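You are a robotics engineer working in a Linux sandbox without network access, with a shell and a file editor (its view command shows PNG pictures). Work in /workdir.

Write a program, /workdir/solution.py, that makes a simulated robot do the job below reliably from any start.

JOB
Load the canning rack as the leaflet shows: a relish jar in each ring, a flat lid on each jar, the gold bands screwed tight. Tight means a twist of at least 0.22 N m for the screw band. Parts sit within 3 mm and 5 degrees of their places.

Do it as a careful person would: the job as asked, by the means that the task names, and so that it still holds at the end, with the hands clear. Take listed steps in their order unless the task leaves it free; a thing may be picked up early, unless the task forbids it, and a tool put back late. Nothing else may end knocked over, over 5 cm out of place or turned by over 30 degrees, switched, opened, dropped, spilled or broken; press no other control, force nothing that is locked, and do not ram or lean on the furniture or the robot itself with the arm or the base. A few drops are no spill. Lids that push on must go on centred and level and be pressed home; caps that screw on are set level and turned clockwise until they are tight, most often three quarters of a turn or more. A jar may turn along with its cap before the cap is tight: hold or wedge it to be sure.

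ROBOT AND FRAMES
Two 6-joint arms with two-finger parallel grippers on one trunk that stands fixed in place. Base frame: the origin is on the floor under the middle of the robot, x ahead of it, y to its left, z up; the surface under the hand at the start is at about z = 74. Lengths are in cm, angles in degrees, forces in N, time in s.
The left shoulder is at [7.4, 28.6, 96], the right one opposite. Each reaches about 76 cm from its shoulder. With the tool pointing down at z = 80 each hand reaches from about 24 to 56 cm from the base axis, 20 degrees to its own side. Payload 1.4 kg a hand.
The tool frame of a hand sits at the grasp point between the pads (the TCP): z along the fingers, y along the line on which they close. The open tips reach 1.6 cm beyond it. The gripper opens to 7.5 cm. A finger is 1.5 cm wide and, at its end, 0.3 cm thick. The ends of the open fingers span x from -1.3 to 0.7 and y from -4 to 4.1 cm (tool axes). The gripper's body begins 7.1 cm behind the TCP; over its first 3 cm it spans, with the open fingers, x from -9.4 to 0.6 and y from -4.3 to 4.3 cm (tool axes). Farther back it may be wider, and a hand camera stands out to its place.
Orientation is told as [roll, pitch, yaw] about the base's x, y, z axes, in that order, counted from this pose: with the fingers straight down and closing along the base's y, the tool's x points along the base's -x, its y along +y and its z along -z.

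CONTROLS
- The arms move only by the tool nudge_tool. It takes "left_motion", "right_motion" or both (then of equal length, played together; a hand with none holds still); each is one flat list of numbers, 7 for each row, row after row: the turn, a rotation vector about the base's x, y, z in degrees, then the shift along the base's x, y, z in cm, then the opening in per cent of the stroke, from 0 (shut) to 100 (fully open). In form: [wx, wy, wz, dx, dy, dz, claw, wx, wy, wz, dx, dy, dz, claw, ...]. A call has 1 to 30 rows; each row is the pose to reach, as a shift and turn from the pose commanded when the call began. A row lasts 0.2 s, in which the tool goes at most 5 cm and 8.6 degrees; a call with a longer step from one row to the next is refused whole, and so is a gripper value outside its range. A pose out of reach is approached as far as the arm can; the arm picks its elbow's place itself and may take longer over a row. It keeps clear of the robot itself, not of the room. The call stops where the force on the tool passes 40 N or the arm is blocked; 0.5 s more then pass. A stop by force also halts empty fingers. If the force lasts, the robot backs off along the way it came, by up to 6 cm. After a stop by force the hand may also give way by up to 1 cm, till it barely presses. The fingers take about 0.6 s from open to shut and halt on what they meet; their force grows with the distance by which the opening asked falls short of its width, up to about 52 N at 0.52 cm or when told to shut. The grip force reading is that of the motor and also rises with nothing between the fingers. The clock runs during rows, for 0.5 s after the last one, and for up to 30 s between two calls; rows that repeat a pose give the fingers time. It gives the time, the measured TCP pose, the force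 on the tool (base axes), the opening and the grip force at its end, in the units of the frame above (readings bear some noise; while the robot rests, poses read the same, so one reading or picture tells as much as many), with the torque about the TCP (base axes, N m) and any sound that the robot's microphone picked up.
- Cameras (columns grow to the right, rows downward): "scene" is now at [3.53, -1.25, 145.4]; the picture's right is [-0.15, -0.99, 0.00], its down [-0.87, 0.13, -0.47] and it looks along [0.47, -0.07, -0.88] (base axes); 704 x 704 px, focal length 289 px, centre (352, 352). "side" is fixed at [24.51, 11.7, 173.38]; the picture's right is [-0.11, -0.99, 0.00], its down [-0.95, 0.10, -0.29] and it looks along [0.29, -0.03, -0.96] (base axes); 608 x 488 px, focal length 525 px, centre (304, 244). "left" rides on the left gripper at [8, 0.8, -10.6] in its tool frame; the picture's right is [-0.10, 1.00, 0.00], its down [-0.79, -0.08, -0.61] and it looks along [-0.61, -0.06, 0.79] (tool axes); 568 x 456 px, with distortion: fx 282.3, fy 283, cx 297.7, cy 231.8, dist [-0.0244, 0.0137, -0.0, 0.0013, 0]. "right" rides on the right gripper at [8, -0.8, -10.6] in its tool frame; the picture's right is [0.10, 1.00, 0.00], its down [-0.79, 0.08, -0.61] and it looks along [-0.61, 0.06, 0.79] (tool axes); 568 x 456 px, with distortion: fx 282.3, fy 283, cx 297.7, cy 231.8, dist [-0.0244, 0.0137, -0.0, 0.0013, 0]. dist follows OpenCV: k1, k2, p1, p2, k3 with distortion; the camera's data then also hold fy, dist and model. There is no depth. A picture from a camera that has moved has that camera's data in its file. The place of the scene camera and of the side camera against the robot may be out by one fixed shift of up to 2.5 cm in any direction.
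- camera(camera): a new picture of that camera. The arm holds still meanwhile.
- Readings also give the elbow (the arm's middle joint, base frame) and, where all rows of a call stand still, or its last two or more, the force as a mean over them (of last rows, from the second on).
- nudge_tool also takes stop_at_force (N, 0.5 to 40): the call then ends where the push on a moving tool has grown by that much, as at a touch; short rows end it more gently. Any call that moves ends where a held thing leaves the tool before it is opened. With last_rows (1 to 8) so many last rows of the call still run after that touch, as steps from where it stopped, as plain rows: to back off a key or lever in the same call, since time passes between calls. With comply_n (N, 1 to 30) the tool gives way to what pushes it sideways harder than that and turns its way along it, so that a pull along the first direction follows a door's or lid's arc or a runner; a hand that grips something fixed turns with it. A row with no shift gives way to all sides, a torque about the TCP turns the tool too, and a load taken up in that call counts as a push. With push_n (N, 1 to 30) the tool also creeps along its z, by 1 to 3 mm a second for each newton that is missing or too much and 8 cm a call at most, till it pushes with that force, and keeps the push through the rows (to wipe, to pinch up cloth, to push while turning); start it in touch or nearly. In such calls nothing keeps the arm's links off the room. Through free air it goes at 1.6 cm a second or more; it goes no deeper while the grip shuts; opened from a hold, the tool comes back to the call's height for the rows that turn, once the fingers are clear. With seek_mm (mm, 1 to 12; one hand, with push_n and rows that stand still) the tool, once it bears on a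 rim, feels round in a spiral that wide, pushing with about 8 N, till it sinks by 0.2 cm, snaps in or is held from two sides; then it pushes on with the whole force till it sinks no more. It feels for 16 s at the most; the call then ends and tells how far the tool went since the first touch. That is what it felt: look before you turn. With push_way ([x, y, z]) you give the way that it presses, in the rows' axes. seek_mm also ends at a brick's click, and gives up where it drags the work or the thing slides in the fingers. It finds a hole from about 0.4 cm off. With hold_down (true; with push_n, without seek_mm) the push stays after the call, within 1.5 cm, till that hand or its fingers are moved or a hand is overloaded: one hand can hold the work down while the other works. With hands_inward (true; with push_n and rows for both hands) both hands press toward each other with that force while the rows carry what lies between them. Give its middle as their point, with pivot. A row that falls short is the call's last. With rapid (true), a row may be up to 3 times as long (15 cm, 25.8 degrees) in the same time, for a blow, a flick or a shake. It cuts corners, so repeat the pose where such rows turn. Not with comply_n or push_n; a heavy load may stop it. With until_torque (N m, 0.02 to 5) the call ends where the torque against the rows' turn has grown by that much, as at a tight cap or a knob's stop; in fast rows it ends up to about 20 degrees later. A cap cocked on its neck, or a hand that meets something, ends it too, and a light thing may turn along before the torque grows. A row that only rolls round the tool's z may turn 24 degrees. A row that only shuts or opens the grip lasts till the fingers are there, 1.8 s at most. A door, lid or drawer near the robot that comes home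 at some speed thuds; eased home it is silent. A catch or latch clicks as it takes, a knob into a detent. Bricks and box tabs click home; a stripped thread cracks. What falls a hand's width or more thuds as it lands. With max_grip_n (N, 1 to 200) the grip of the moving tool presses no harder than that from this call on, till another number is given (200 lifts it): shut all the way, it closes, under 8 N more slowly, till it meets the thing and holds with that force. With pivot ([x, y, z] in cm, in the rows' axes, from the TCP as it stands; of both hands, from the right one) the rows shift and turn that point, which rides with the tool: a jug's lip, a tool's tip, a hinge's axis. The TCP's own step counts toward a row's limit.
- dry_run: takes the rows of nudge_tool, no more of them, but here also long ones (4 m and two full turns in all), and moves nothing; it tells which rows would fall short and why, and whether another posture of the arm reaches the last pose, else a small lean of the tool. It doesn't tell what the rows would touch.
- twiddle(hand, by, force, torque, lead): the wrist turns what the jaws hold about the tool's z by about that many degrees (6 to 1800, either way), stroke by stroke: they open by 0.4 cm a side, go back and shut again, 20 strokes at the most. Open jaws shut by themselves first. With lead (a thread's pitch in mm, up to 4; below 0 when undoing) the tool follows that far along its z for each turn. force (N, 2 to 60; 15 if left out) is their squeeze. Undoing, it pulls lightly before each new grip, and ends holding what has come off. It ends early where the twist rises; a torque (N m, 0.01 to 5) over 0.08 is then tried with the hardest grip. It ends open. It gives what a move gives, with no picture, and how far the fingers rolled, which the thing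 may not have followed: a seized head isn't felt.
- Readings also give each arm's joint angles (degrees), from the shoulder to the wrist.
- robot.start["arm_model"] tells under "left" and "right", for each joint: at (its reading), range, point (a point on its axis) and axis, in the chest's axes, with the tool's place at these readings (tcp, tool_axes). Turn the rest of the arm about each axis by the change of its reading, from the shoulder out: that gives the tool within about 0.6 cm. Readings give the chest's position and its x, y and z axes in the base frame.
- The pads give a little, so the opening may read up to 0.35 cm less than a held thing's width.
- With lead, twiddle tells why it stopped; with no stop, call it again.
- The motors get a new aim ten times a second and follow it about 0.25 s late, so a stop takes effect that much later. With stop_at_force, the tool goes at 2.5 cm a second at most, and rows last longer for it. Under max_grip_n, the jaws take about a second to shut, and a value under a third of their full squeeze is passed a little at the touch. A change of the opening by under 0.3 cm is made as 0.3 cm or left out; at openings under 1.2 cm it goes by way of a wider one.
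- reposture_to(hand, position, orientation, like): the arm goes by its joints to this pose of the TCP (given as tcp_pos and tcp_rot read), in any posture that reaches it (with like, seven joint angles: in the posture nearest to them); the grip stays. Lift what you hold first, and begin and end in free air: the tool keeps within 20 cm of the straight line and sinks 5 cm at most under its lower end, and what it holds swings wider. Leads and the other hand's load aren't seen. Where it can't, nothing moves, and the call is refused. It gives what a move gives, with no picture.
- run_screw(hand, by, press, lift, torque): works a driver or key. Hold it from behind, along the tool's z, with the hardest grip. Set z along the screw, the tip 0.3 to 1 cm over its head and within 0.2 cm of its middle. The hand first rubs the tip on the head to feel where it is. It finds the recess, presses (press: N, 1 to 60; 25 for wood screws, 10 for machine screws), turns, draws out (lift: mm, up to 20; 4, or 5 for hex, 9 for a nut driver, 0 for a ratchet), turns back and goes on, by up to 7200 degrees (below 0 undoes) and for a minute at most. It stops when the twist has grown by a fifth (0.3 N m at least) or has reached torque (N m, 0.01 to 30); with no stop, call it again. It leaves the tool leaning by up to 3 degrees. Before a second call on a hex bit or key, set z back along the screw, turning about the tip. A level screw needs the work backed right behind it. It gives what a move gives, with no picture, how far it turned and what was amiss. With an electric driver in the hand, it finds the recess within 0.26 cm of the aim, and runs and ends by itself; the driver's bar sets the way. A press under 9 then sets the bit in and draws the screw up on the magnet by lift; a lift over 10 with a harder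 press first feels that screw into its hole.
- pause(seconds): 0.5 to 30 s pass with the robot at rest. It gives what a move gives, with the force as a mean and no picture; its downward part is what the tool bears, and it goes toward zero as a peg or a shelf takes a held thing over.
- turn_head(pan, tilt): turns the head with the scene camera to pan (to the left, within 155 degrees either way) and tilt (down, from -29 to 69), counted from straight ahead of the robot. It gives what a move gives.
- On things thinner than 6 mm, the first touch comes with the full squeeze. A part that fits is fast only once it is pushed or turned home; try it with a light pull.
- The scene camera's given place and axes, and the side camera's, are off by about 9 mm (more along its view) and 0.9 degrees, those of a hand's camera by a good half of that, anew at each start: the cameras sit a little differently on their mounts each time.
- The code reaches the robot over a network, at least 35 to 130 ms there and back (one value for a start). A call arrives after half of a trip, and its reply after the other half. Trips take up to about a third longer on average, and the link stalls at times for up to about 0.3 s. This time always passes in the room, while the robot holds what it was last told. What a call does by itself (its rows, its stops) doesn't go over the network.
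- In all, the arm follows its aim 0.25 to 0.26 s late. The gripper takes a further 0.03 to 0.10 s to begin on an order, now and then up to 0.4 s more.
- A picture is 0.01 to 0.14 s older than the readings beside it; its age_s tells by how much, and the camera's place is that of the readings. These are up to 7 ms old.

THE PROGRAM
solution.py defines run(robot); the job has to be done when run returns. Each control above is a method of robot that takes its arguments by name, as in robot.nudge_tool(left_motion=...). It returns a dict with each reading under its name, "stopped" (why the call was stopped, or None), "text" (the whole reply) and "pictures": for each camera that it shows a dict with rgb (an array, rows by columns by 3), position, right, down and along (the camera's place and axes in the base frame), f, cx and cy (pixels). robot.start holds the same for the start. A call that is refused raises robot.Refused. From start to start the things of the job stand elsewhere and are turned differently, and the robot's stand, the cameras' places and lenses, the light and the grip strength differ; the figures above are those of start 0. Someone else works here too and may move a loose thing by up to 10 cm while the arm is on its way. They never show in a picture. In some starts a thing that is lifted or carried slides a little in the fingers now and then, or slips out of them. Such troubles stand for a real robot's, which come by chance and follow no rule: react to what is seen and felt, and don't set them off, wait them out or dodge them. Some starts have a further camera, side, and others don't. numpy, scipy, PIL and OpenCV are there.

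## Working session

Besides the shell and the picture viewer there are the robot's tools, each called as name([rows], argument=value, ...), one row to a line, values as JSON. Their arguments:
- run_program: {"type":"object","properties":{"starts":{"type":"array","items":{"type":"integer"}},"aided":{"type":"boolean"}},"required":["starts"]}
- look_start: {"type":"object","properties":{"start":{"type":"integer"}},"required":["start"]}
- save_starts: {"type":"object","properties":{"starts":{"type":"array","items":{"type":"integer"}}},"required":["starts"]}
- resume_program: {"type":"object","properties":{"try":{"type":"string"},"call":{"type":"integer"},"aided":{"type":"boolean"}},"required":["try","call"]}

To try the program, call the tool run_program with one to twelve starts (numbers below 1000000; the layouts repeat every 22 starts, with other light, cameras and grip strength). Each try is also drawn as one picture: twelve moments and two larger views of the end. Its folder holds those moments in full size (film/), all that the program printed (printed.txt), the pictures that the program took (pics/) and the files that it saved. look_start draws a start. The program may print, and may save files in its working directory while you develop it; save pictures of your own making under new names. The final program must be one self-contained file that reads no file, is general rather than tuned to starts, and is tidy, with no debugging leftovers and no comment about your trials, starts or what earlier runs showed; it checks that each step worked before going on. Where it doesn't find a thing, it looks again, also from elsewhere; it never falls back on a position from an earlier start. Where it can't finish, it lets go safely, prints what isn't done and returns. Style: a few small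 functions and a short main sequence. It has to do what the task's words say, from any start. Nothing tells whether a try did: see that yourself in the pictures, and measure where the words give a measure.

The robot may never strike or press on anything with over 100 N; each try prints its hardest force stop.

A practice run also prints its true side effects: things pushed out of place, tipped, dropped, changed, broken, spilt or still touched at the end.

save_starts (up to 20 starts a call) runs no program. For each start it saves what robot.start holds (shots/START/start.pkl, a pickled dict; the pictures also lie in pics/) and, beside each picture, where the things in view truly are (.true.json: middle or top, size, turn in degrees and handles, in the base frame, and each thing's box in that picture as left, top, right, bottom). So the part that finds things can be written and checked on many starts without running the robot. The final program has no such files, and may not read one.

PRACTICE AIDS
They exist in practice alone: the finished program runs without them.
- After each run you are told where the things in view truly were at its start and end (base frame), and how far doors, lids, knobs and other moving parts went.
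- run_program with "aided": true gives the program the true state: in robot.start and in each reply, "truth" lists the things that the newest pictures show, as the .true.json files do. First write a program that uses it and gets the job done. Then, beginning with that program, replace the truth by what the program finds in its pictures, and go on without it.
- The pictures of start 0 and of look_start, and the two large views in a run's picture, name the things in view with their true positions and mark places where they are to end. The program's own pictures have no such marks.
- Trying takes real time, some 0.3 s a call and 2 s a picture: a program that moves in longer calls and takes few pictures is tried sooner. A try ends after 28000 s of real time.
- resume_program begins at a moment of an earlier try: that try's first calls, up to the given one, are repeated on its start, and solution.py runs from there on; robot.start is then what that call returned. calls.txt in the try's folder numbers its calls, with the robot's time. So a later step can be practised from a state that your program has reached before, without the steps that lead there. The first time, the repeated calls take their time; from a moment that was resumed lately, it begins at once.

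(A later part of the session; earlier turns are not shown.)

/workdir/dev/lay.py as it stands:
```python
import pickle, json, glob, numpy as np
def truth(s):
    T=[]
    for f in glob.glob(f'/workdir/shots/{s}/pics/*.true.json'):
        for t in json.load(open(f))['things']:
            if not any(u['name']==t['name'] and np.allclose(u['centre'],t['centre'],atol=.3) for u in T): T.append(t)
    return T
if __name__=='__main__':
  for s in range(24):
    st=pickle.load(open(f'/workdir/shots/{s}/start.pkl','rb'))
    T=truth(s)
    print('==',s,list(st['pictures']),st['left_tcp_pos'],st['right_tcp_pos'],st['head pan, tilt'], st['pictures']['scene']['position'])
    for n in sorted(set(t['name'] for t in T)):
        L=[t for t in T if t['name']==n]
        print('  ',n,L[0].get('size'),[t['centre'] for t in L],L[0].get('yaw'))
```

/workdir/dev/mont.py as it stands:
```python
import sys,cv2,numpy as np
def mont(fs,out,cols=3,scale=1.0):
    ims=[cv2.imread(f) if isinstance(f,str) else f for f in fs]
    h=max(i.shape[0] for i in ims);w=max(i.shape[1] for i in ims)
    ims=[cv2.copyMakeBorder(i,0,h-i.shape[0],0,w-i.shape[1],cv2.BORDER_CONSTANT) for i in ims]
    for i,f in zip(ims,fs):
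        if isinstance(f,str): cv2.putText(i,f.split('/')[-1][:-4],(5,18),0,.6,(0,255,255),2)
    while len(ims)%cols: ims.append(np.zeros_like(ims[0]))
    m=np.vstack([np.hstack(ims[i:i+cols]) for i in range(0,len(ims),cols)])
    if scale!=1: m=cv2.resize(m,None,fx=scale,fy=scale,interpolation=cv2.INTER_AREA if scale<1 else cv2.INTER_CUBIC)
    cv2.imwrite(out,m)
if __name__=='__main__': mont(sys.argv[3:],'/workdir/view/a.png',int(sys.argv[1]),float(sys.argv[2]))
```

```bash
cd /workdir; cat src/g_skills.py
```

```text
# ---------------------------------------------------------------- looking about

FIELD = grid(np.array([45.0, 10, 0]), 70, 0.45)


class Head:
    """The scene camera; its place is put right once the rack's is known."""

    def __init__(self, robot):
        self.robot, self.error = robot, np.zeros(3)

    def look(self):
        view = View(self.robot.camera(camera="scene")["pictures"]["scene"])
        view.point = view.point + self.error
        return view

    def find_rack(self):
        for pan, tilt in ((0, 60), (25, 55), (-25, 55), (0, 45)):
            self.robot.turn_head(pan=pan, tilt=tilt)
            view = self.look()
            for centre in spot(view, "rack", FIELD[::3] + UP * PLATE, 1):
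                return view, centre
        raise Trouble("the rack is not to be seen")


def park(arm, bench, aside=False):
    point, axes = (PARK - [0, 19, 0], aim(-90 * arm.side, 10)) if aside else (PARK, aim(0, 10))
    if span(arm.goal[0], point * [1, arm.side, 1]) > 3:
        travel(arm, bench, point * [1, arm.side, 1], axes, rest=2)
        if np.linalg.norm(arm.pose[0] - arm.goal[0]) > 0.9:
            arm.begin()


def look_down(arm, bench, point, heading, pitch=20, height=19):
    """A picture of a point from a hand above it; from the side, if the point lies close to the robot's ledge."""
    heading = np.copysign(85, arm.bearing(point)) if point[0] < 29 and abs(heading) < 70 else heading
    axes = aim(heading, pitch)
    camera = point + spin(heading) @ [-height * np.tan(np.radians(pitch + 14)), 0, height]
    travel(arm, bench, bench.nearest_free(arm, camera - axes @ arm.mount, axes), axes, rest=3)
    return arm.look()


def learn_arms(arms, bench):
    """Lets each hand view the rack from several sides and fits the arms to that; returns the rack's pose."""
    views = []
    for arm in arms:
        own, arm.sightings = [], []
        for swing, pitch, height in ((55, 15, 21), (0, 5, 25), (0, 35, 17), (-55, 15, 21), (-65, 45, 15)):
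            own.append(look_down(arm, bench, bench.centre, arm.bearing(bench.centre) + swing * arm.side, pitch, height))
            seen = bench.sight(own[-1])
            if seen:
                arm.sightings.append((*own[-1].read, *seen))
                views.append((own[-1], seen))
        park(arm, bench)
        arm.find_mount(own)
    if min(len(arm.sightings) for arm in arms) < 3:
        raise Trouble("the hands do not see the rack")
    centre, yaw, misfits = calibrate(arms, bench.centre)
    if misfits.max() > 8:
        raise Trouble("the rack has moved")
    for view, seen in views:
        view.point, view.axes = centre + spin(yaw) @ seen[0], spin(yaw) @ seen[1]
    return centre, max((yaw, yaw + 90), key=lambda turn: sum(handle_marks(view, centre, turn) for view, _ in views))


def note_parts(view, bench, cells):
    """Brings the list of loose parts up to date from a picture; returns those that it shows."""
    free = map_coordinates(bench.table, (cells - CELLS[0, 0]).T[:2], order=0) > -8
    for peg in bench.pegs:
        free |= span(cells, peg) < 13.5
    cells = cells[free & (span(cells, bench.centre) > 11)] * [1, 1, 0]
    for ring in np.flatnonzero(bench.held):
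        blank(view, bench.ring(ring), 3.5, 8.5)
    found = {}
    for kind, levels in (("band", [TABLE]), ("jar", [TABLE]), ("lid", [PEG, TABLE])):
        if kind == "lid":
            blank(view, bench.centre, 11, 0)
        found[kind] = spot(view, kind, np.vstack([cells + UP * level for level in levels]), bench.wanted(kind))
        unseen = [foot for foot in bench.loose[kind] if all(span(foot, other) > 4.5 for other in found[kind])]
        bench.loose[kind] = (found[kind] + sorted(unseen, key=view.shows))[:bench.wanted(kind)]
    bench.map_room()
    return found


def survey(head, arms, bench, kind):
    """Looks for the loose parts from the head, then with a hand out of its view, then from the hands."""
    for aside in (None, *arms):
        for arm in arms:
            park(arm, bench, arm is aside)
        note_parts(head.look(), bench, FIELD[np.all([span(FIELD, ghost) > 3 for ghost in bench.ghosts + [FIELD[0]]], axis=0)])
        if len(bench.loose[kind]) == bench.wanted(kind):
            break
    points = sorted(CELLS[::15, ::15][bench.table[::15, ::15] > 2], key=lambda point: span(point, bench.centre))
    for point in bench.pegs[:kind == "lid"] + points[:12]:
        if not bench.loose[kind]:
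            arm, other = sorted(arms, key=lambda arm: span(point, arm.shoulder))
            park(other, bench)
            note_parts(look_down(arm, bench, point, arm.bearing(point), 15, 24), bench, grid(point, 20, 0.3))
    if not bench.loose[kind]:
        bench.ghosts = []
        raise Trouble(f"no loose {kind} is to be seen")


def refit(view, kind, guess, radius, doubt=0.25):
    foot, score = fit(view, kind, guess, radius, doubt)
    if score < SHARP[kind]:
        raise Trouble(f"the {kind} is not where it should be")
    return foot


def refit_level(view, kind, guess, radius):
    """The same for a part whose height is known."""
    return np.r_[refit(view, kind, guess, radius, 0.04)[:2], guess[2]]


def seat_on_jar(view, kind, guess):
    """Where a lid or band belongs, judged by the body of its jar if that shows well enough."""
    foot, score = fit(view, "body", guess - UP * SEAT[kind], 0.8, 0.2)
    return foot + UP * SEAT[kind] if score > 0.33 else guess


# ---------------------------------------------------------------- picking up and putting down

def stand_off(plan, foot):
    axes = aim(plan.heading, plan.pitch)
    return hand_at(foot, plan.grip, axes) - axes[:, 2] * STAND_OFF, axes


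def approach(plan, foot):
    """From standing off, moves the open jaws round a part."""
    axes = aim(plan.heading, plan.pitch)
    plan.arm.follow([stand_off(plan, foot), (hand_at(foot, plan.grip, axes), axes)], speed=4, rest=2)
    plan.arm.settle()


def grasp(plan, foot):
    approach(plan, foot)
    shut(plan.arm, plan.grip)


def shut(arm, grip):
    arm.jaws(0, grip.force)
    if abs(arm.width - grip.width) > 0.4:
        raise Trouble(f"the {arm.name} hand has no proper hold (width {arm.width} cm)")


def let_go(arm, claw):
    arm.jaws(claw)
    arm.load = None
    arm.move(arm.goal[0] - arm.goal[1][:, 2] * STAND_OFF, speed=6, rest=3)


def find_again(bench, kind, foot, plan):
    """Looks at a loose part from close by, if need be from two sides; returns where it stands now."""
    arm = plan.arm
    arm.jaws(plan.grip.claw)
    for heading in (plan.heading, arm.bearing(foot) - np.copysign(50, plan.heading - arm.bearing(foot))):
        found = note_parts(look_down(arm, bench, foot, heading), bench, grid(foot, 16, 0.3))[kind]
        for other in found:
            if span(other, foot) < 4.5:
                return other
    bench.loose[kind] = [other for other in bench.loose[kind] if other is not foot]
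    bench.ghosts.append(foot)
    raise Trouble(f"the {kind} is not where it was")


def pick_up(bench, kind, foot, plan):
    arm = plan.arm
    bench.failures.append((foot, plan))
    travel(arm, bench, *stand_off(plan, foot), rest=2)
    arm.settle(0.25)
    view = arm.look()
    foot = foot if hidden(view.point, foot) else refit(view, kind, foot, 1.5)
    grasp(plan, foot)
    bench.failures.pop()
    bench.seen.append(foot)
    bench.loose[kind] = [other for other in bench.loose[kind] if span(other, foot) > 2.5]
    arm.load = kind, (foot - arm.pose[0]) @ arm.pose[1] * [1, 0, 1], plan
    point, axes = arm.goal
    if kind == "lid" and foot[2] > PEG - 0.6:
        bench.pegs.append(foot)
    point = point + UP * 1.5 - axes[:, 2] * [1, 1, 0] * (kind == "jar")
    arm.follow([(point, axes), (np.maximum(point, [LEDGE[0] + 6, -np.inf, 0]), axes)], speed=5)


def lag(arm):
    return arm.pose[0][2] - arm.goal[0][2]


def set_down(arm, bench):
    """Stands what the hand holds on a free part of the table, feeling for it, since the load may have slid."""
    kind, held, plan = arm.load
    foot, heading = free_spot(bench, kind, plan)
    axes, gap = aim(heading, plan.pitch), 1.4 + SIZE[kind][1] / 3
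    travel(arm, bench, foot + UP * gap - axes @ held, axes, rest=2)
    free = lag(arm)
    while free < 2.5 and (arm.goal[0] + axes @ held)[2] > TABLE - 2.5:
        arm.rise(-0.6, speed=3, rest=2)
        if lag(arm) > free + 0.5:
            bench.loose[kind].append(foot)
            return let_go(arm, plan.grip.claw)
    bench.paper |= span(CELLS, foot) < 2
    bench.map_room()
    raise Trouble(f"the {kind} does not come to stand on the table")


def find_load(arm, view):
    """Notes where the load sits in the hand, for it may have slid down between the fingers."""
    kind, held, plan = arm.load
    point, axes = view.tool
    guesses = point + axes @ held - np.outer(np.arange(0, SIZE[kind][1] / 3, 0.4), UP)
    guess, _ = max((fit(view, kind, guess, 0.6, 0.2) for guess in guesses), key=lambda found: found[1])
    arm.load = kind, (refit(view, kind, guess, 0.4) - point) @ axes, plan


def bring_over(arm, bench, ring, plan):
    """Holds the load over its ring and looks at both; returns where the load's foot is to go."""
    (kind, held, _), axes = arm.load, aim(plan.heading, plan.pitch)
    travel(arm, bench, bench.ring(ring) + UP * (SEAT[kind] + hover(kind, plan.pitch)) - axes @ held, axes, rest=2)
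    arm.settle(0.25)
    view, before = arm.look(), bench.ring(ring)
    find_load(arm, view)
    if not bench.sight(view) and kind == "jar" or span(bench.ring(ring), before) > 2.5:
        raise Trouble("the rack is not where it should be")
    foot = bench.ring(ring)
    if kind != "jar":
        under = KINDS[KINDS.index(kind) - 1]
        foot[:2] = refit_level(view, under, foot + UP * SEAT[under], 1.5)[:2]
    if kind == "band" and uncovered(view, foot + UP * SEAT["lid"]):
        raise Trouble("the jar has no lid")
    return foot + UP * SEAT[kind]


def lower(arm, foot, gap):
    """Lowers the load till it is exactly over foot, with a gap left."""
    point, axes = foot - arm.goal[1] @ arm.load[1], arm.goal[1]
    corner = max(gap, min(arm.goal[0][2] - point[2], 4))
    arm.follow([(point + UP * corner, axes), (point + UP * gap, axes)], speed=5, rest=2)
    arm.settle()


def line_up(arm, guess, gap):
    """Brings a lid or band close over its jar and lines the two up by sight; returns where its foot is to go."""
    (kind, held, plan), foot = arm.load, guess
    for within in (0.12, 0.15, 0.18, 0.2, 0.2):
        lower(arm, foot, gap)
        view = arm.look()
        point, axes = view.tool
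        load, foot = refit(view, kind, point + axes @ held, 0.6), seat_on_jar(view, kind, np.r_[foot[:2], guess[2]])
        arm.load = kind, (load - point) @ axes, plan
        if span(foot, load) < within and load[2] - foot[2] < gap + 0.2:
            break
    return foot


def seat_jar(arm, bench, ring, plan):
    for _ in range(3):
        lower(arm, bring_over(arm, bench, ring, plan), 3.7)
        arm.rise(-3.8, speed=3, rest=2)
        if lag(arm) < 0.8:
            return let_go(arm, BODY.claw)
    raise Trouble("the jar does not go into its ring")


def swing(arm, foot, grip, pitch, start, end, **options):
    """Turns the hand about the upright axis through foot."""
    headings = np.linspace(start, end, int(abs(end - start) / 6) + 2)
    arm.follow([(hand_at(foot, grip, axes), axes) for axes in aim(headings, pitch)], **options)


def seat_lid(arm, bench, ring, plan):
    """Lets the lid go just above its jar, where the fingertips stay clear of the rim."""
    foot = bring_over(arm, bench, ring, plan)
    foot = line_up(arm, foot, max(0.65, 0.33 + arm.goal[1][2] @ (arm.load[1] - FINGERTIP)))
    let_go(arm, BAND.claw)
    centre_lid(bench, foot, plan)


def centre_lid(bench, foot, plan):
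    """While the lid lies off centre, nudges it home by shutting the jaws lightly on the neck of its jar."""
    arm = plan.arm
    headings = np.array(stroke(arm, bench, foot, plan.pitch) or [plan.heading])
    for within in (0.2, 0.2, 0.22, 0.25, 0.3, 0.35):
        view = arm.look()
        foot = seat_on_jar(view, "lid", foot)
        offset = refit_level(view, "lid", foot, 2) - foot
        if np.linalg.norm(offset) < within and not uncovered(view, foot):
            return
        plan = plan._replace(grip=RIM, heading=headings[np.argmax(abs(aim(headings, 0)[..., 1] @ offset))])
        arm.jaws(RIM.claw)
        travel(arm, bench, *stand_off(plan, foot + offset / 2))
        approach(plan, foot + offset / 2)
        arm.move(arm.goal[0] - offset / 2, speed=1)
        shut(arm, RIM)
        let_go(arm, BAND.claw)
    raise Trouble("the lid does not lie on its jar")


def feel_round(arm, radius, press):
    """Takes the hand round a small level circle and back, pressing down."""
    point, axes = arm.goal
    steps = [*circle(12), circle(12)[0], 0]
    arm.follow([(point + step * radius, axes) for step in steps], speed=1, rest=2, press=press)


def start_band(arm, guess):
    """Rests the band on the lid and feels round in widening circles till it drops over the neck; returns its seat."""
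    for _ in range(4):
        foot = line_up(arm, guess, 1.75)
        arm.move(foot + UP * 1.25 - arm.goal[1] @ arm.load[1], speed=1.5)
        for radius in (0.06, 0.18, 0.3, 0.42, 0.54):
            feel_round(arm, radius, 0.95 / arm.give())
            if lag(arm) < -0.45:
                return foot
        guess = foot + UP * lag(arm)
    raise Trouble("the band does not go over the neck of its jar")


def seat_band(arm, bench, ring, plan):
    """Sets the band on its jar and runs it down the thread, stroke by stroke."""
    start, end = plan.heading, stroke(arm, bench, bench.ring(ring) + UP * SEAT["band"], plan.pitch)[-1]
    foot = start_band(arm, bring_over(arm, bench, ring, plan))
    grip, arm.load = BAND._replace(pad=arm.load[1], height=0), None
    for turned in np.arange(0, 600, start - end):
        level = foot + UP * max(0.5 - turned / 900, 0)
        if turned:
            arm.jaws(BAND.claw)
            grip = BAND
            swing(arm, level, grip, plan.pitch, end, start, speed=15)
            arm.settle(0.15)
            shut(arm, grip)
        arm.move(hand_at(level, grip, arm.goal[1]), speed=2, press=5)
        swing(arm, level, grip, plan.pitch, start, end, speed=15, press=5)
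        arm.move(arm.goal[0])
    let_go(arm, BAND.claw)
    view = arm.look()
    if refit(view, "band", foot + UP * 0.4, 0.8, 0.5)[2] > seat_on_jar(view, "band", foot)[2] + 0.7:
        raise Trouble("the band has not gone down")


def load_next(head, arms, bench):
    """Takes the next part to its place on the rack, or nearer if it is out of easy reach."""
    kind = KINDS[min(bench.held)]
    if not bench.loose[kind]:
        survey(head, arms, bench, kind)
    seats = {ring: ways_to_seat(arms, bench, kind, ring) for ring in range(4) if bench.held[ring] == min(bench.held)}
    for ring in seats:
        far = min(span(bench.ring(ring), arm.shoulder) for arm in arms) > 58
        if not seats[ring] or far and kind != "jar" and bench.slides < 2:
            return slide_rack(arms, bench, *place_to_tighten(arms, bench, ring))
    index, plan, ring = next_move(arms, bench, kind, seats)
    arm = plan.arm
    park(arms[arms[0] is arm], bench)
    foot = find_again(bench, kind, bench.loose[kind][index], plan)
    plan, seat = plan_for(arm, bench, kind, foot, ring)
    pick_up(bench, kind, foot, plan)
    if seat is None:
        return set_down(arm, bench)
    bench.focus = ring
    {"jar": seat_jar, "lid": seat_lid, "band": seat_band}[kind](arm, bench, ring, seat)
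    bench.held[ring], bench.focus = bench.held[ring] + 1, None


# ---------------------------------------------------------------- tightening

def face_band(bench, plan, guess):
    """Looks over the other jars at a band and stands off it with the open hand; returns where it sits."""
    arm, (point, axes) = plan.arm, stand_off(plan, guess)
    arm.jaws(plan.grip.claw)
    travel(arm, bench, point + UP * 5, axes, rest=3)
    foot = refit(arm.look(), "band", guess, 1.5)
    arm.move(*stand_off(plan, foot), speed=6)
    return foot


def face_jar(bench, plan, guess):
    """Brings the open hand in from far back to stand off a closed jar; returns where that stands."""
    arm, (point, axes) = plan.arm, stand_off(plan, guess)
    backs, turns = point - np.outer([6.5, 4.5, 2.5, 0], axes[:, 2]), np.array([axes] * 4)
    free = np.minimum(arm.reaches(backs, turns), bench.clearance(backs, turns, plan.grip.claw, guess) - 0.5) > 0
    arm.jaws(plan.grip.claw)
    travel(arm, bench, backs[np.argmax(free | [0, 0, 0, 1])], axes)
    arm.move(point, speed=6, rest=2)
    arm.settle(0.25)
    return refit(arm.look(), "closed", guess, 1.5, 0.4)


def twist_band(plan, foot):
    """One short stroke on a band, step by step; returns the twist met, or None if the jaws shut on the other hand."""
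    arm, headings, twist = plan.arm, plan.heading + np.array([6.5, 4.5, 1.5, -1.5, -4.5]), None
    swing(arm, foot, TURN, plan.pitch, plan.heading + wrap(heading_of(arm.goal[1]) - plan.heading), headings[0], speed=4)
    swing(arm, foot, TURN, plan.pitch, *headings[:2], speed=2, rest=2)
    idle = arm.twist
    arm.jaws(0, TURN.force)
    if arm.width < TURN.width - 0.4:
        raise Trouble("the turning hand has no proper hold")
    if arm.width < TURN.width + 0.25:
        for start, end in zip(headings[1:], headings[2:]):
            swing(arm, foot, TURN, plan.pitch, start, end, speed=2, rest=2)
            twist = arm.twist - idle
            if twist > TIGHT:
                break
    arm.jaws(TURN.claw)
    return twist


def tighten(bench, ring, hold, turn):
    """One hand holds the jar while the other, facing it, turns the band till two strokes in a row find it tight."""
    park(turn.arm, bench)
    view_rack(hold.arm, bench)
    park(hold.arm, bench)
    band = face_band(bench, turn, bench.ring(ring) + UP * SEAT["band"])
    grasp(hold, face_jar(bench, hold, bench.ring(ring)))
    approach(turn, band)
    firm = 0
    for _ in range(50):
        twist = twist_band(turn, band)
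        if twist is None:
            band = band - spin(turn.heading) @ [0.22, 0, 0]
        else:
            firm = firm + 1 if twist > TIGHT else 0
        if firm == 2:
            break
    for plan in (turn, hold):
        let_go(plan.arm, plan.grip.claw)
        park(plan.arm, bench)
    if firm < 2:
        raise Trouble("the band does not get tight")


def view_rack(arm, bench):
    """A picture of the rack from above, from which its pose is taken."""
    pitch = np.interp(span(bench.centre, arm.shoulder), [50, 62], [12, 25])
    for swing in (0, 45, -45, 90):
        view = look_down(arm, bench, bench.centre, arm.bearing(bench.centre) + swing * arm.side, pitch, 26)
        if bench.sight(view):
            return view
    raise Trouble("the rack is not where it should be")


def slide_rack(arms, bench, centre, yaw):
    """Slides the rack by a handle toward a pose, as far as one hold takes it; aims beyond, since the arm gives."""
    bench.slides += 1
    centre = centre + (centre - bench.centre) * [1, 1, 0] * 1.3 / max(span(centre, bench.centre), 2)
    plan, end, route = way_to_slide(arms, route_to(bench, centre, yaw))
    arm, facing = plan.arm, plan.heading - bench.yaw
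    park(arms[arms[0] is arm], bench)
    arm.jaws(HANDLE.claw)
    view_rack(arm, bench)
    if span(bench.centre, route[0].centre) > 2.5:
        raise Trouble("the rack has moved")
    plan = plan._replace(heading=bench.yaw + facing)
    travel(arm, bench, *stand_off(plan, bench.handle(end)))
    arm.settle(0.2)
    grasp(plan, bench.handle(end))
    turns = [aim(stop.yaw + facing, plan.pitch) for stop in route]
    try:
        arm.follow([(hand_at(stop.handle(end), HANDLE, axes), axes) for stop, axes in zip(route, turns)][1:], speed=3, rest=2)
        arm.settle(0.6, 5)
    finally:
        point, axes = arm.pose
        bench.yaw += wrap(heading_of(axes) - facing - bench.yaw)
        bench.centre = bench.centre + (point + axes @ HANDLE.pad - bench.handle(end)) * [1, 1, 0]
    arm.relax()
    let_go(arm, HANDLE.claw)
    view_rack(arm, bench)
    park(arm, bench)


def tighten_next(arms, bench):
    """Tightens the band that the hands get at best; if they get at none, slides the rack to where they do."""
    ways = {ring: way_to_tighten(arms, bench, ring) for ring in range(4) if bench.held[ring] == 3}
    ring = min(ways, key=lambda ring: ways[ring][0].cost)
    if ways[ring][0].cost > 11:
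        farthest = max(ways, key=lambda ring: sum(span(bench.ring(ring), arm.shoulder) for arm in arms))
        return slide_rack(arms, bench, *place_to_tighten(arms, bench, farthest))
    tighten(bench, ring, *ways[ring])
    bench.held[ring], bench.slides = 4, 0


# ---------------------------------------------------------------- the job

def prepare(head, arms):
    """Clears the view, finds the rack and learns the errors of the arms and the head."""
    for arm in arms:
        arm.move(PARK * [1, arm.side, 1], aim(0, 10), speed=18)
    centre, yaw = learn_arms(arms, Bench(*head.find_rack()))
    view, seen = head.find_rack()
    if span(centre, seen) > 7:
        raise Trouble("the rack has moved")
    head.error = centre - seen
    view.point += head.error
    return Bench(view, centre, yaw)


def take_up(arms, bench, plans):
    """The easiest of some plans, with its jaws open and the other hand out of the way."""
    plan = cheapest(plans.values())
    if not plan.arm:
        raise Trouble("no hand can get at the jar")
    park(arms[arms[0] is plan.arm], bench)
    plan.arm.jaws(plan.grip.claw)
    return plan


def shift_jar(arms, bench, top, shift):
    """Grips a closed jar by its band and shifts it a little, in a shrinking spiral so that friction leaves no bias."""
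    plan = take_up(arms, bench, ways_to_hold(arms, bench, top, [BAND]))
    arm = plan.arm
    travel(arm, bench, *stand_off(plan, top), rest=2)
    arm.settle(0.25)
    grasp(plan, refit(arm.look(), "band", top, 1.5))
    point, axes = arm.goal
    spiral = np.tile(circle(8), (3, 1)) * np.linspace(0.45, 0, 24)[:, None]
    arm.follow([(point + shift + step, axes) for step in spiral], speed=1.2, rest=2)
    arm.settle(0.08)
    let_go(arm, BAND.claw)


def nearest_arm(arms, bench):
    """The arm that is nearer to the rack, with the other one parked."""
    arm, other = sorted(arms, key=lambda arm: span(bench.centre, arm.shoulder))
    park(other, bench)
    return arm


def centre_jars(arms, bench):
    """Sees to it that each jar stands in the middle of its ring; what one shift misses by is added to the next."""
    extras = {}
    for within in (0.19, 0.19, 0.2, 0.22, 0.24):
        arm = nearest_arm(arms, bench)
        arm.jaws(100)
        view = view_rack(arm, bench)
        places = {ring: bench.ring(ring) + UP * SEAT["band"] for ring in range(4)}
        misses = {ring: place - refit_level(view, "band", place, 0.6) for ring, place in places.items()}
        astray = [ring for ring in misses if np.linalg.norm(misses[ring]) > within]
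        if not astray:
            return
        for ring in astray:
            extras[ring] = extras[ring] + 0.7 * misses[ring] if ring in extras else 0
            shift_jar(arms, bench, places[ring] - misses[ring], misses[ring] + extras[ring])
    print("a jar may stand against its ring")


def read_ring(arm, bench, ring):
    """How many of jar, lid and band a ring holds, seen from above, and where the band lies if there is one."""
    foot = bench.ring(ring)
    view = look_down(arm, bench, foot + UP * SEAT["lid"], arm.bearing(foot), 15, 16)
    bands = np.vstack([grid(foot + UP * (SEAT["band"] + lift), 1, 0.2) for lift in (0, 0.6, 1.2)])
    places = grid(foot, 0.8, 0.2), grid(foot + UP * SEAT["lid"], 2, 0.2), bands
    scores = [likeness(view, kind, centres) for kind, centres in zip(KINDS, places)]
    jar, lid, band = (score.max() > SHOWN[kind] for kind, score in zip(KINDS, scores))
    if band:
        return 3, fit(view, "band", bands[np.argmax(scores[2])], 0.5, 0.5)[0]
    return int(jar) + int(jar and (lid or not uncovered(view, foot + UP * SEAT["lid"]))), None


def mend_ring(arms, bench, ring):
    """Sees what a ring holds, takes off a band that only rests on top, and centres a bare lid."""
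    bench.held[ring], band = read_ring(nearest_arm(arms, bench), bench, ring)
    if bench.held[ring] == 3 and band[2] > PLATE + SEAT["band"] + 0.85:
        plan = take_up(arms, bench, ways_to_hold(arms, bench, band, [BAND]))
        pick_up(bench, "band", band, plan)
        set_down(plan.arm, bench)
        bench.held[ring], _ = read_ring(nearest_arm(arms, bench), bench, ring)
    if bench.held[ring] == 2:
        plan, lid = take_up(arms, bench, ways_to_seat(arms, bench, "lid", ring)), bench.ring(ring) + UP * SEAT["lid"]
        travel(plan.arm, bench, *stand_off(plan, lid), rest=3)
        centre_lid(bench, lid, plan)


def clear_hands(arms, bench):
    """Puts down what is held and takes the hands away."""
    for arm in sorted(arms, key=lambda arm: -arm.pose[0][2]):
        arm.relax()
        if arm.load and arm.width > 4:
            arm.hop()
            set_down(arm, bench)
        elif span(arm.goal[0], PARK * [1, arm.side, 1]) > 3:
            arm.jaws(min(arm.width / 0.075 + 25, 94))
            arm.load = None
            arm.hop()
        park(arm, bench)


def recover(head, arms, bench):
    """After trouble: frees the hands and sees how things stand."""
    clear_hands(arms, bench)
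    view_rack(nearest_arm(arms, bench), bench)
    if bench.focus is not None:
        mend_ring(arms, bench, bench.focus)
        bench.focus = None
    if min(bench.held) < 3:
        survey(head, arms, bench, KINDS[min(bench.held)])


def work(head, arms, bench):
    """Does what is left of the job."""
    for _ in range(40):
        centre, yaw = bench.home
        if min(bench.held) < 3:
            load_next(head, arms, bench)
        elif min(bench.held) < 4:
            tighten_next(arms, bench)
        elif bench.slides < 4 and (span(centre, bench.centre) > 3.5 or abs(wrap(yaw - bench.yaw)) > 20):
            slide_rack(arms, bench, centre, yaw)
        else:
            centre_jars(arms, bench)
            return clear_hands(arms, bench)
    raise Trouble("the work makes no headway")


def run(robot):
    head, arms, bench = Head(robot), [Arm(robot, name) for name in SIDE], None
    for _ in range(20):
        try:
            if bench:
                recover(head, arms, bench)
            bench = bench or prepare(head, arms)
            return work(head, arms, bench)
        except (Trouble, robot.Refused) as trouble:
            print(trouble)
    if bench:
        with contextlib.suppress(Trouble, robot.Refused):
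            clear_hands(arms, bench)
    for ring, stage in enumerate(bench.held if bench else [0] * 4):
        print(f"not done in ring {ring + 1}:", ", ".join((*KINDS, "tightening", "last check")[stage:]))
```

```bash
cd /workdir; cat dev/data.py; cat dev/dbg.py; cat dev/ov.py | head -50; ls runs/030_start47 shots/3 shots/3/pics shots/25/pics; cat dev/t74.py
```

```text
import sys,pickle,glob,cv2,numpy as np
sys.path.insert(0,'/workdir/dev')
from mont import mont
from lay import truth
np.set_printoptions(precision=2,suppress=True,linewidth=200)
def src(*names):
    g={}
    exec('\n'.join(open(f).read() for f in sorted(glob.glob('/workdir/src/*.py')) if not names or f.split('/')[-1][0] in names),g)
    return g
def views(run,View):
    out=[]
    for l in pickle.load(open(f'/workdir/runs/{run}/log.pkl','rb')):
        if 'view' in l:
            v=View.__new__(View);v.__dict__.update(l['view'])
            if not isinstance(v.rgb,np.ndarray): v.rgb=cv2.imdecode(np.frombuffer(v.rgb,np.uint8),1)
            v.rgb=v.rgb.astype(np.float32);l=dict(l,view=v);out.append(l)
    return out


import pickle, traceback, sys, time
np.set_printoptions(precision=2,suppress=True,linewidth=200)
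_f=open('out.txt','w');LOG=[];TRUTH=[];CLOCK=[0,0];KNOWN={};STATE={}
NAMES={'jar':'relish jar','lid':'flat lid','band':'screw band','rack':'canning rack'}
def log(*a): _print(f'{CLOCK[1]}',*a,file=_f,flush=True)
_print=print
class Spy:
    def __init__(s,robot): s.r=robot;s.start=robot.start;s.Refused=robot.Refused
    def __getattr__(s,n):
        def call(**k):
            r=getattr(s.r,n)(**k);CLOCK[1]+=1
            if 'time_s' in r: CLOCK[0]=r['time_s']
            if 'truth' in r and r['truth']: TRUTH[:]=r['truth']
            extra=[l for l in r['text'].split('\n') if l and not l.startswith(('left_','right_','time_s','chest','head','stops so far')) and 'joints allow' not in l and not('leant on' in l and STATE.update(leant=STATE.get('leant',0)+1)or STATE.get('leant',0)>4 and 'leant on' in l)]
            if n=='nudge_tool' and (r['stopped'] or extra): log('   !!',r['stopped'],*extra)
            return r
        return call
def keep(view,tag,**kw):
    d={k:v for k,v in view.__dict__.items() if k not in('marks','rgb','logs','edges')};d['rgb']=cv2.imencode('.png',view.rgb.astype(np.uint8))[1].tobytes()
    view.index=len(LOG);LOG.append(dict(tag=tag,view=d,truth=list(TRUTH),call=CLOCK[1],fits=[],**kw))
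def dump():
    if sys.exc_info()[0]: traceback.print_exc(file=_f)
    pickle.dump(LOG,open('log.pkl','wb'));pickle.dump(STATE.get('lags'),open('lags.pkl','wb'))
def true_of(kind,p,T=None):
    T=[t for t in (TRUTH if T is None else T) if t['name']==NAMES[kind]]
    if not T: return None
    t=dict(min(T,key=lambda t:np.linalg.norm(np.array(t['centre'])-UP*SIZE[kind][1]/2-p)));t['foot']=np.array(t['centre'])-UP*({'jar':3.9,'lid':.15,'band':.7,'rack':1.8}[kind]);return t
def ps(p): return f'{p.arm.name[0]}{"N" if p.grip is NECK else ""} p{p.pitch} h{p.heading:.0f} c{p.cost:.1f}' if p else None
def stack(ring):
    b=STATE['bench'];r=true_of('rack',UP);o=''
    if not r: return 'no rack'
    y=b.yaw+wrap(r['yaw']-b.yaw,90);c=r['foot']+spin(y+90*ring)@RING;base=c
    for k in KINDS:
        t=true_of(k,c+UP*SEAT[k])
        if t and span(t['foot'],c)<4: o+=f" {k} {t['foot']-base*[1,1,0]-UP*(PLATE+SEAT[k])} y{t['yaw']:.0f} t{t['tilt']}";base=t['foot'] if k=='jar' else base
    return o+f" rack {r['foot'][:2]} {r['yaw']:.0f}"
def hook(name,before=None,after=None,cls=None):
    f=getattr(cls,name) if cls else globals()[name]
    def g(*a,**k):
        if before: before(*a,**k)
        r=f(*a,**k)
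        if after: after(r,*a,**k)
        return r
    setattr(cls,name,g) if cls else globals().__setitem__(name,g)
def caller2(): return [f.name for f in traceback.extract_stack() if f.name not in('g','caller2','_fit','<genexpr>','refit')][-1]
def caller():
    return '/'.join([f.name for f in traceback.extract_stack() if f.name not in('g','caller','<lambda>','look','look_down','run','<listcomp>','<module>','load_next')][-1:])
hook('look',after=lambda v,a:keep(v,caller(),arm=a.name,load=a.load and a.load[:2],rack=STATE.get('bench') and (STATE['bench'].centre,STATE['bench'].yaw,list(STATE['bench'].held))),cls=Arm)
hook('look',after=lambda v,a:keep(v,'scene'),cls=Head)
def _fit(r,view,kind,guess,radius,doubt=.3):
    if hasattr(view,'index'): LOG[view.index]['fits'].append((kind,guess,radius,doubt,*r))
    if (doubt!=.03 or radius!=.8):
        t=true_of(kind.replace('body','jar').replace('closed','jar'),r[0]);caller2()!='find_load' and log(f'   fit#{view.index} {kind} moved {r[0]-guess} s{r[1]:.2f}',(f"err {r[0]-t['foot']} t{t['tilt']}" if t else ''))
hook('fit',after=_fit)
def _sight(r,b,v):
    t=true_of('rack',UP);'bench' in STATE and log(f'   sight#{v.index}',bool(r),(f"err {b.centre-t['foot']} {wrap(b.yaw-t['yaw'],180):.1f}" if t else ''))
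hook('sight',after=_sight,cls=Bench)
def _note(r,v,b,c):
    o='';STATE['notes']=STATE.get('notes',0)+1
    if STATE['notes']>MAX_NOTES: raise SystemError('too many looks')
    for k in KINDS:
        for f in r[k]:
            t=true_of(k,f);o+=f' {k[0]}({f[0]:.0f},{f[1]:.0f})'+(f"{span(f,t['foot']):.1f}" if t else '?')
    log(f' note#{v.index}',o,[len(b.loose[k]) for k in KINDS])
hook('note_parts',after=_note)
hook('calibrate',after=lambda r,arms,c:log('cal',r[0],round(r[1]),r[2],*[a.mount for a in arms]))
def _prep(b,h,arms):
    STATE.update(bench=b,head=h,arms=arms);t=true_of('rack',UP);log('bench',b.centre,round(b.yaw),'head',h.error,t and (t['foot'],t['yaw']))
hook('prepare',after=_prep)
hook('next_move',after=lambda r,arms,b,k,s:log('NEXT',k,b.loose[k][r[0]],ps(r[1]),'ring',r[2]))
hook('plan_for',after=lambda r,*a:log(' plan',ps(r[0]),'->',ps(r[1])))
hook('shut',after=lambda r,a,g:log(f'   shut w{a.width} trim{a.trim[:3]}'))
hook('bring_over',after=lambda r,a,b,ring,ax:(STATE.update(ring=ring),log('   over: held',a.load[1],'target-ring',r-b.ring(ring))))
hook('lower',after=lambda r,a,f,g:a.load[0]=='jar' and log('   low',stack(STATE['ring'])))
for n in('seat_jar','seat_lid','seat_band'): hook(n,after=lambda r,a,b,ring,p:log(' SEATED',stack(ring)))
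hook('swing',after=lambda r,a,f,g,p,s,e,**k:s>e and (log(f'   step {s-e:.0f} w{rotvec(a.pose[1]@a.goal[1].T)[2]:.1f} tw{a.twist}') if g is TURN else log(f'   swing {s-e:.0f} miss {a.pose[0]-a.goal[0]} tw{a.twist}',stack(STATE['ring']))))
hook('tighten',before=lambda b,ring,h,t:(STATE.update(ring=ring),log('TIGHTEN',ring,ps(h),ps(t))),after=lambda r,b,ring,h,t:log(' TIGHT',stack(ring)))
hook('face_band',after=lambda r,b,p,f:log('   faced',r-f))
hook('face_jar',after=lambda r,b,p,f:log('   faced',r-f))
hook('twist_band',after=lambda r,p,f:log('   stroke',r if r is None else round(r,2),p.arm.width,stack(STATE['ring'])))
hook('feel_round',after=lambda x,a,r,p:log(f'   felt lag{lag(a):.2f} r{r} p{p:.1f}',stack(STATE['ring'])))
hook('uncovered',after=lambda r,v,m:log('   relish',np.nanmean(v.sample(v.marks,grid(m,1.7,.2))[:,0]).round(2)))
hook('way_to_slide',after=lambda r,arms,route:log('SLIDE',ps(r[0]),r[1],route[0].centre,round(route[0].yaw),'->',r[2][-1].centre,round(r[2][-1].yaw)))
hook('start_band',after=lambda r,a,f:log(f'   started lag{lag(a):.2f}',stack(STATE['ring'])))
hook('line_up',before=lambda a,f,g:log(f'   line_up lag{lag(a):.2f}'),after=lambda r,a,f,g:log('   lined',stack(STATE['ring'])))
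def _rg(top): return int(np.argmin([span(top,STATE['bench'].ring(i)) for i in range(4)]))
hook('shift_jar',before=lambda arms,b,t,s:log('CENTRE',_rg(t),s,stack(_rg(t))),after=lambda r,arms,b,t,s:log('  centred',stack(_rg(t))))
hook('view_rack',after=lambda v,a,b:log('  rings',b.held,*[np.array([likeness(v,k,grid(b.ring(i)+UP*SEAT[k],.8,.2)).max() for k in KINDS]) for i in range(4)]))
hook('read_ring',after=lambda r,a,b,ring:log('READ',ring,r,stack(ring)))
hook('recover',after=lambda r,h,a,b:log('RECOVERED',b.held))
hook('free_spot',after=lambda r,*a:log(' SETDOWN',*r))
def _follow(r,a,path,**k):
    m=a.pose[0]-a.goal[0];STATE.setdefault('lags',[]).append((a.name,a.load and a.load[0],a.goal[0],m,a.trim.copy(),k,a.reply[a.name+'_wrist_force']))
    if np.linalg.norm(m)>1.5: log('   lag',m,a.load and a.load[0],k)
hook('follow',after=_follow,cls=Arm)
def _back(*a):
    if not sys.exc_info()[0]: return log('SAID',*a)
    log('TROUBLE',sys.exc_info()[1],'@',[f.name for f in traceback.extract_tb(sys.exc_info()[2]) if f.name!='g'][1:]);STATE['n']=STATE.get('n',0)+1
    if STATE['n']>MAX_TROUBLE: raise SystemError('too much trouble') from None
print=_back
MAX_TROUBLE=7;MAX_NOTES=50;SAVED={}
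def _save(*a):
    h,arms,b=STATE['head'],STATE['arms'],STATE['bench']
    SAVED[CLOCK[1]]=pickle.dumps((h.error,[{k:v for k,v in a.__dict__.items() if k not in('robot','reply','sightings','load')} for a in arms],dict(b.__dict__,failures=[])));pickle.dump(SAVED,open('states.pkl','wb'));log('STEP',b.held)
hook('load_next',before=_save);hook('centre_jars',before=_save);hook('tighten_next',before=_save)
_run=run
def run(robot):
    t0=time.time()
    try:
        robot=Spy(robot);_run(robot)
    except SystemError as e: log('GAVEUP',e)
    except Exception: traceback.print_exc(file=_f)
    finally:
        try:
            if 'head' in STATE:
                STATE['head'].look()
                for i in range(4): log('END',i,STATE['bench'].held[i],stack(i))
        finally: log('real',round(time.time()-t0));dump()
from data import *
globals().update(src())
def draw(v,kind,b,half=80,k=2.4,txt='',dots=True):
    u=v.project(b+UP*(4 if kind=='jar' else .5)).astype(int);im=cv2.copyMakeBorder(v.rgb[...,::-1],half,half,half,half,0)[max(u[1],0):u[1]+2*half,max(u[0],0):u[0]+2*half]
    im=cv2.resize(np.clip(im*1.2,0,255).astype(np.uint8),None,fx=k,fy=k,interpolation=cv2.INTER_CUBIC)
    for st in OUTLINES[kind]*dots:
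        for p in (astride(v,st,b[None],0)[0][0]-u+half+.5)*k: cv2.circle(im,tuple(p.astype(int)),1,(255,255,0),-1)
    cv2.putText(im,txt,(3,14),0,.5,(0,255,255),1)
    return im
if __name__=='__main__':
    ims=[];full=False
    for a in sys.argv[1:]:
        if a=='full': full=True
        elif '_' in a: L=views(a,View)
        else:
            l=L[int(a)];v=l['view']
            if full or not l['fits']:
                im=np.clip(v.rgb[...,::-1]*1.1,0,255).astype(np.uint8);im=cv2.resize(im,None,fx=.8*568/im.shape[1],fy=.8*568/im.shape[1],interpolation=cv2.INTER_AREA);cv2.putText(im,f"{a} {l['tag']}",(3,14),0,.5,(0,255,255),1);ims.append(im)
            else:
                for f in l['fits']: ims.append(draw(v,f[0],f[4],txt=f"{a} {l['tag']} {f[5]:.2f}"))
    mont(ims,'/workdir/view/a.png',4)
runs/030_start47:
calls.txt
film
film.png
lags.pkl
log.pkl
out.txt
pics
printed.txt
solution.py
states.pkl

shots/25/pics:
000_left.json
000_left.png
000_left.true.json
000_right.json
000_right.png
000_right.true.json
000_scene.json
000_scene.png
000_scene.true.json
000_side.json
000_side.png
000_side.true.json

shots/3:
pics
start.pkl

shots/3/pics:
000_left.json
000_left.png
000_left.true.json
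000_right.json
000_right.png
000_right.true.json
000_scene.json
000_scene.png
000_scene.true.json
000_side.json
000_side.png
000_side.true.json
from data import *
globals().update(src())
R={}
for d in sorted(glob.glob('/workdir/runs/04[23]_start*')):
    for i,l in enumerate(views(d.split('/')[-1],View)):
        if l['tag'] not in('scene','find_again','survey'): continue
        v=l['view']
        for t in l['truth']:
            c=np.array(t['centre'])
            if t['name']!='flat lid' or c[2]>78 or t['tilt']>5 or not v.shows(c): continue
            best=[]
            for z in(PEG,TABLE):
                p=v.point+(c-v.point)*(z-v.point[2])/(c[2]-v.point[2]);best.append(likeness(v,'lid',grid(p,3,.45 if l['tag']=='scene' else .3)).max())
            if max(best)>.55: R.setdefault((l['tag']=='scene',c[2]>75),[]).append((best[0]-best[1],max(best),d[-7:],i,np.linalg.norm(c-v.point)))
for k,r in R.items():
    a=np.array([x[0] for x in r]);print('head' if k[0] else 'hand','peg' if k[1] else 'table',len(r),np.percentile(a,[0,5,25,50,75,95,100]))
    if not k[0]: print([(round(x[0],2),round(x[1],2),x[2],x[3],round(x[4])) for x in sorted(r,key=lambda x:x[0]*(1 if k[1] else -1))[:7]])
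```

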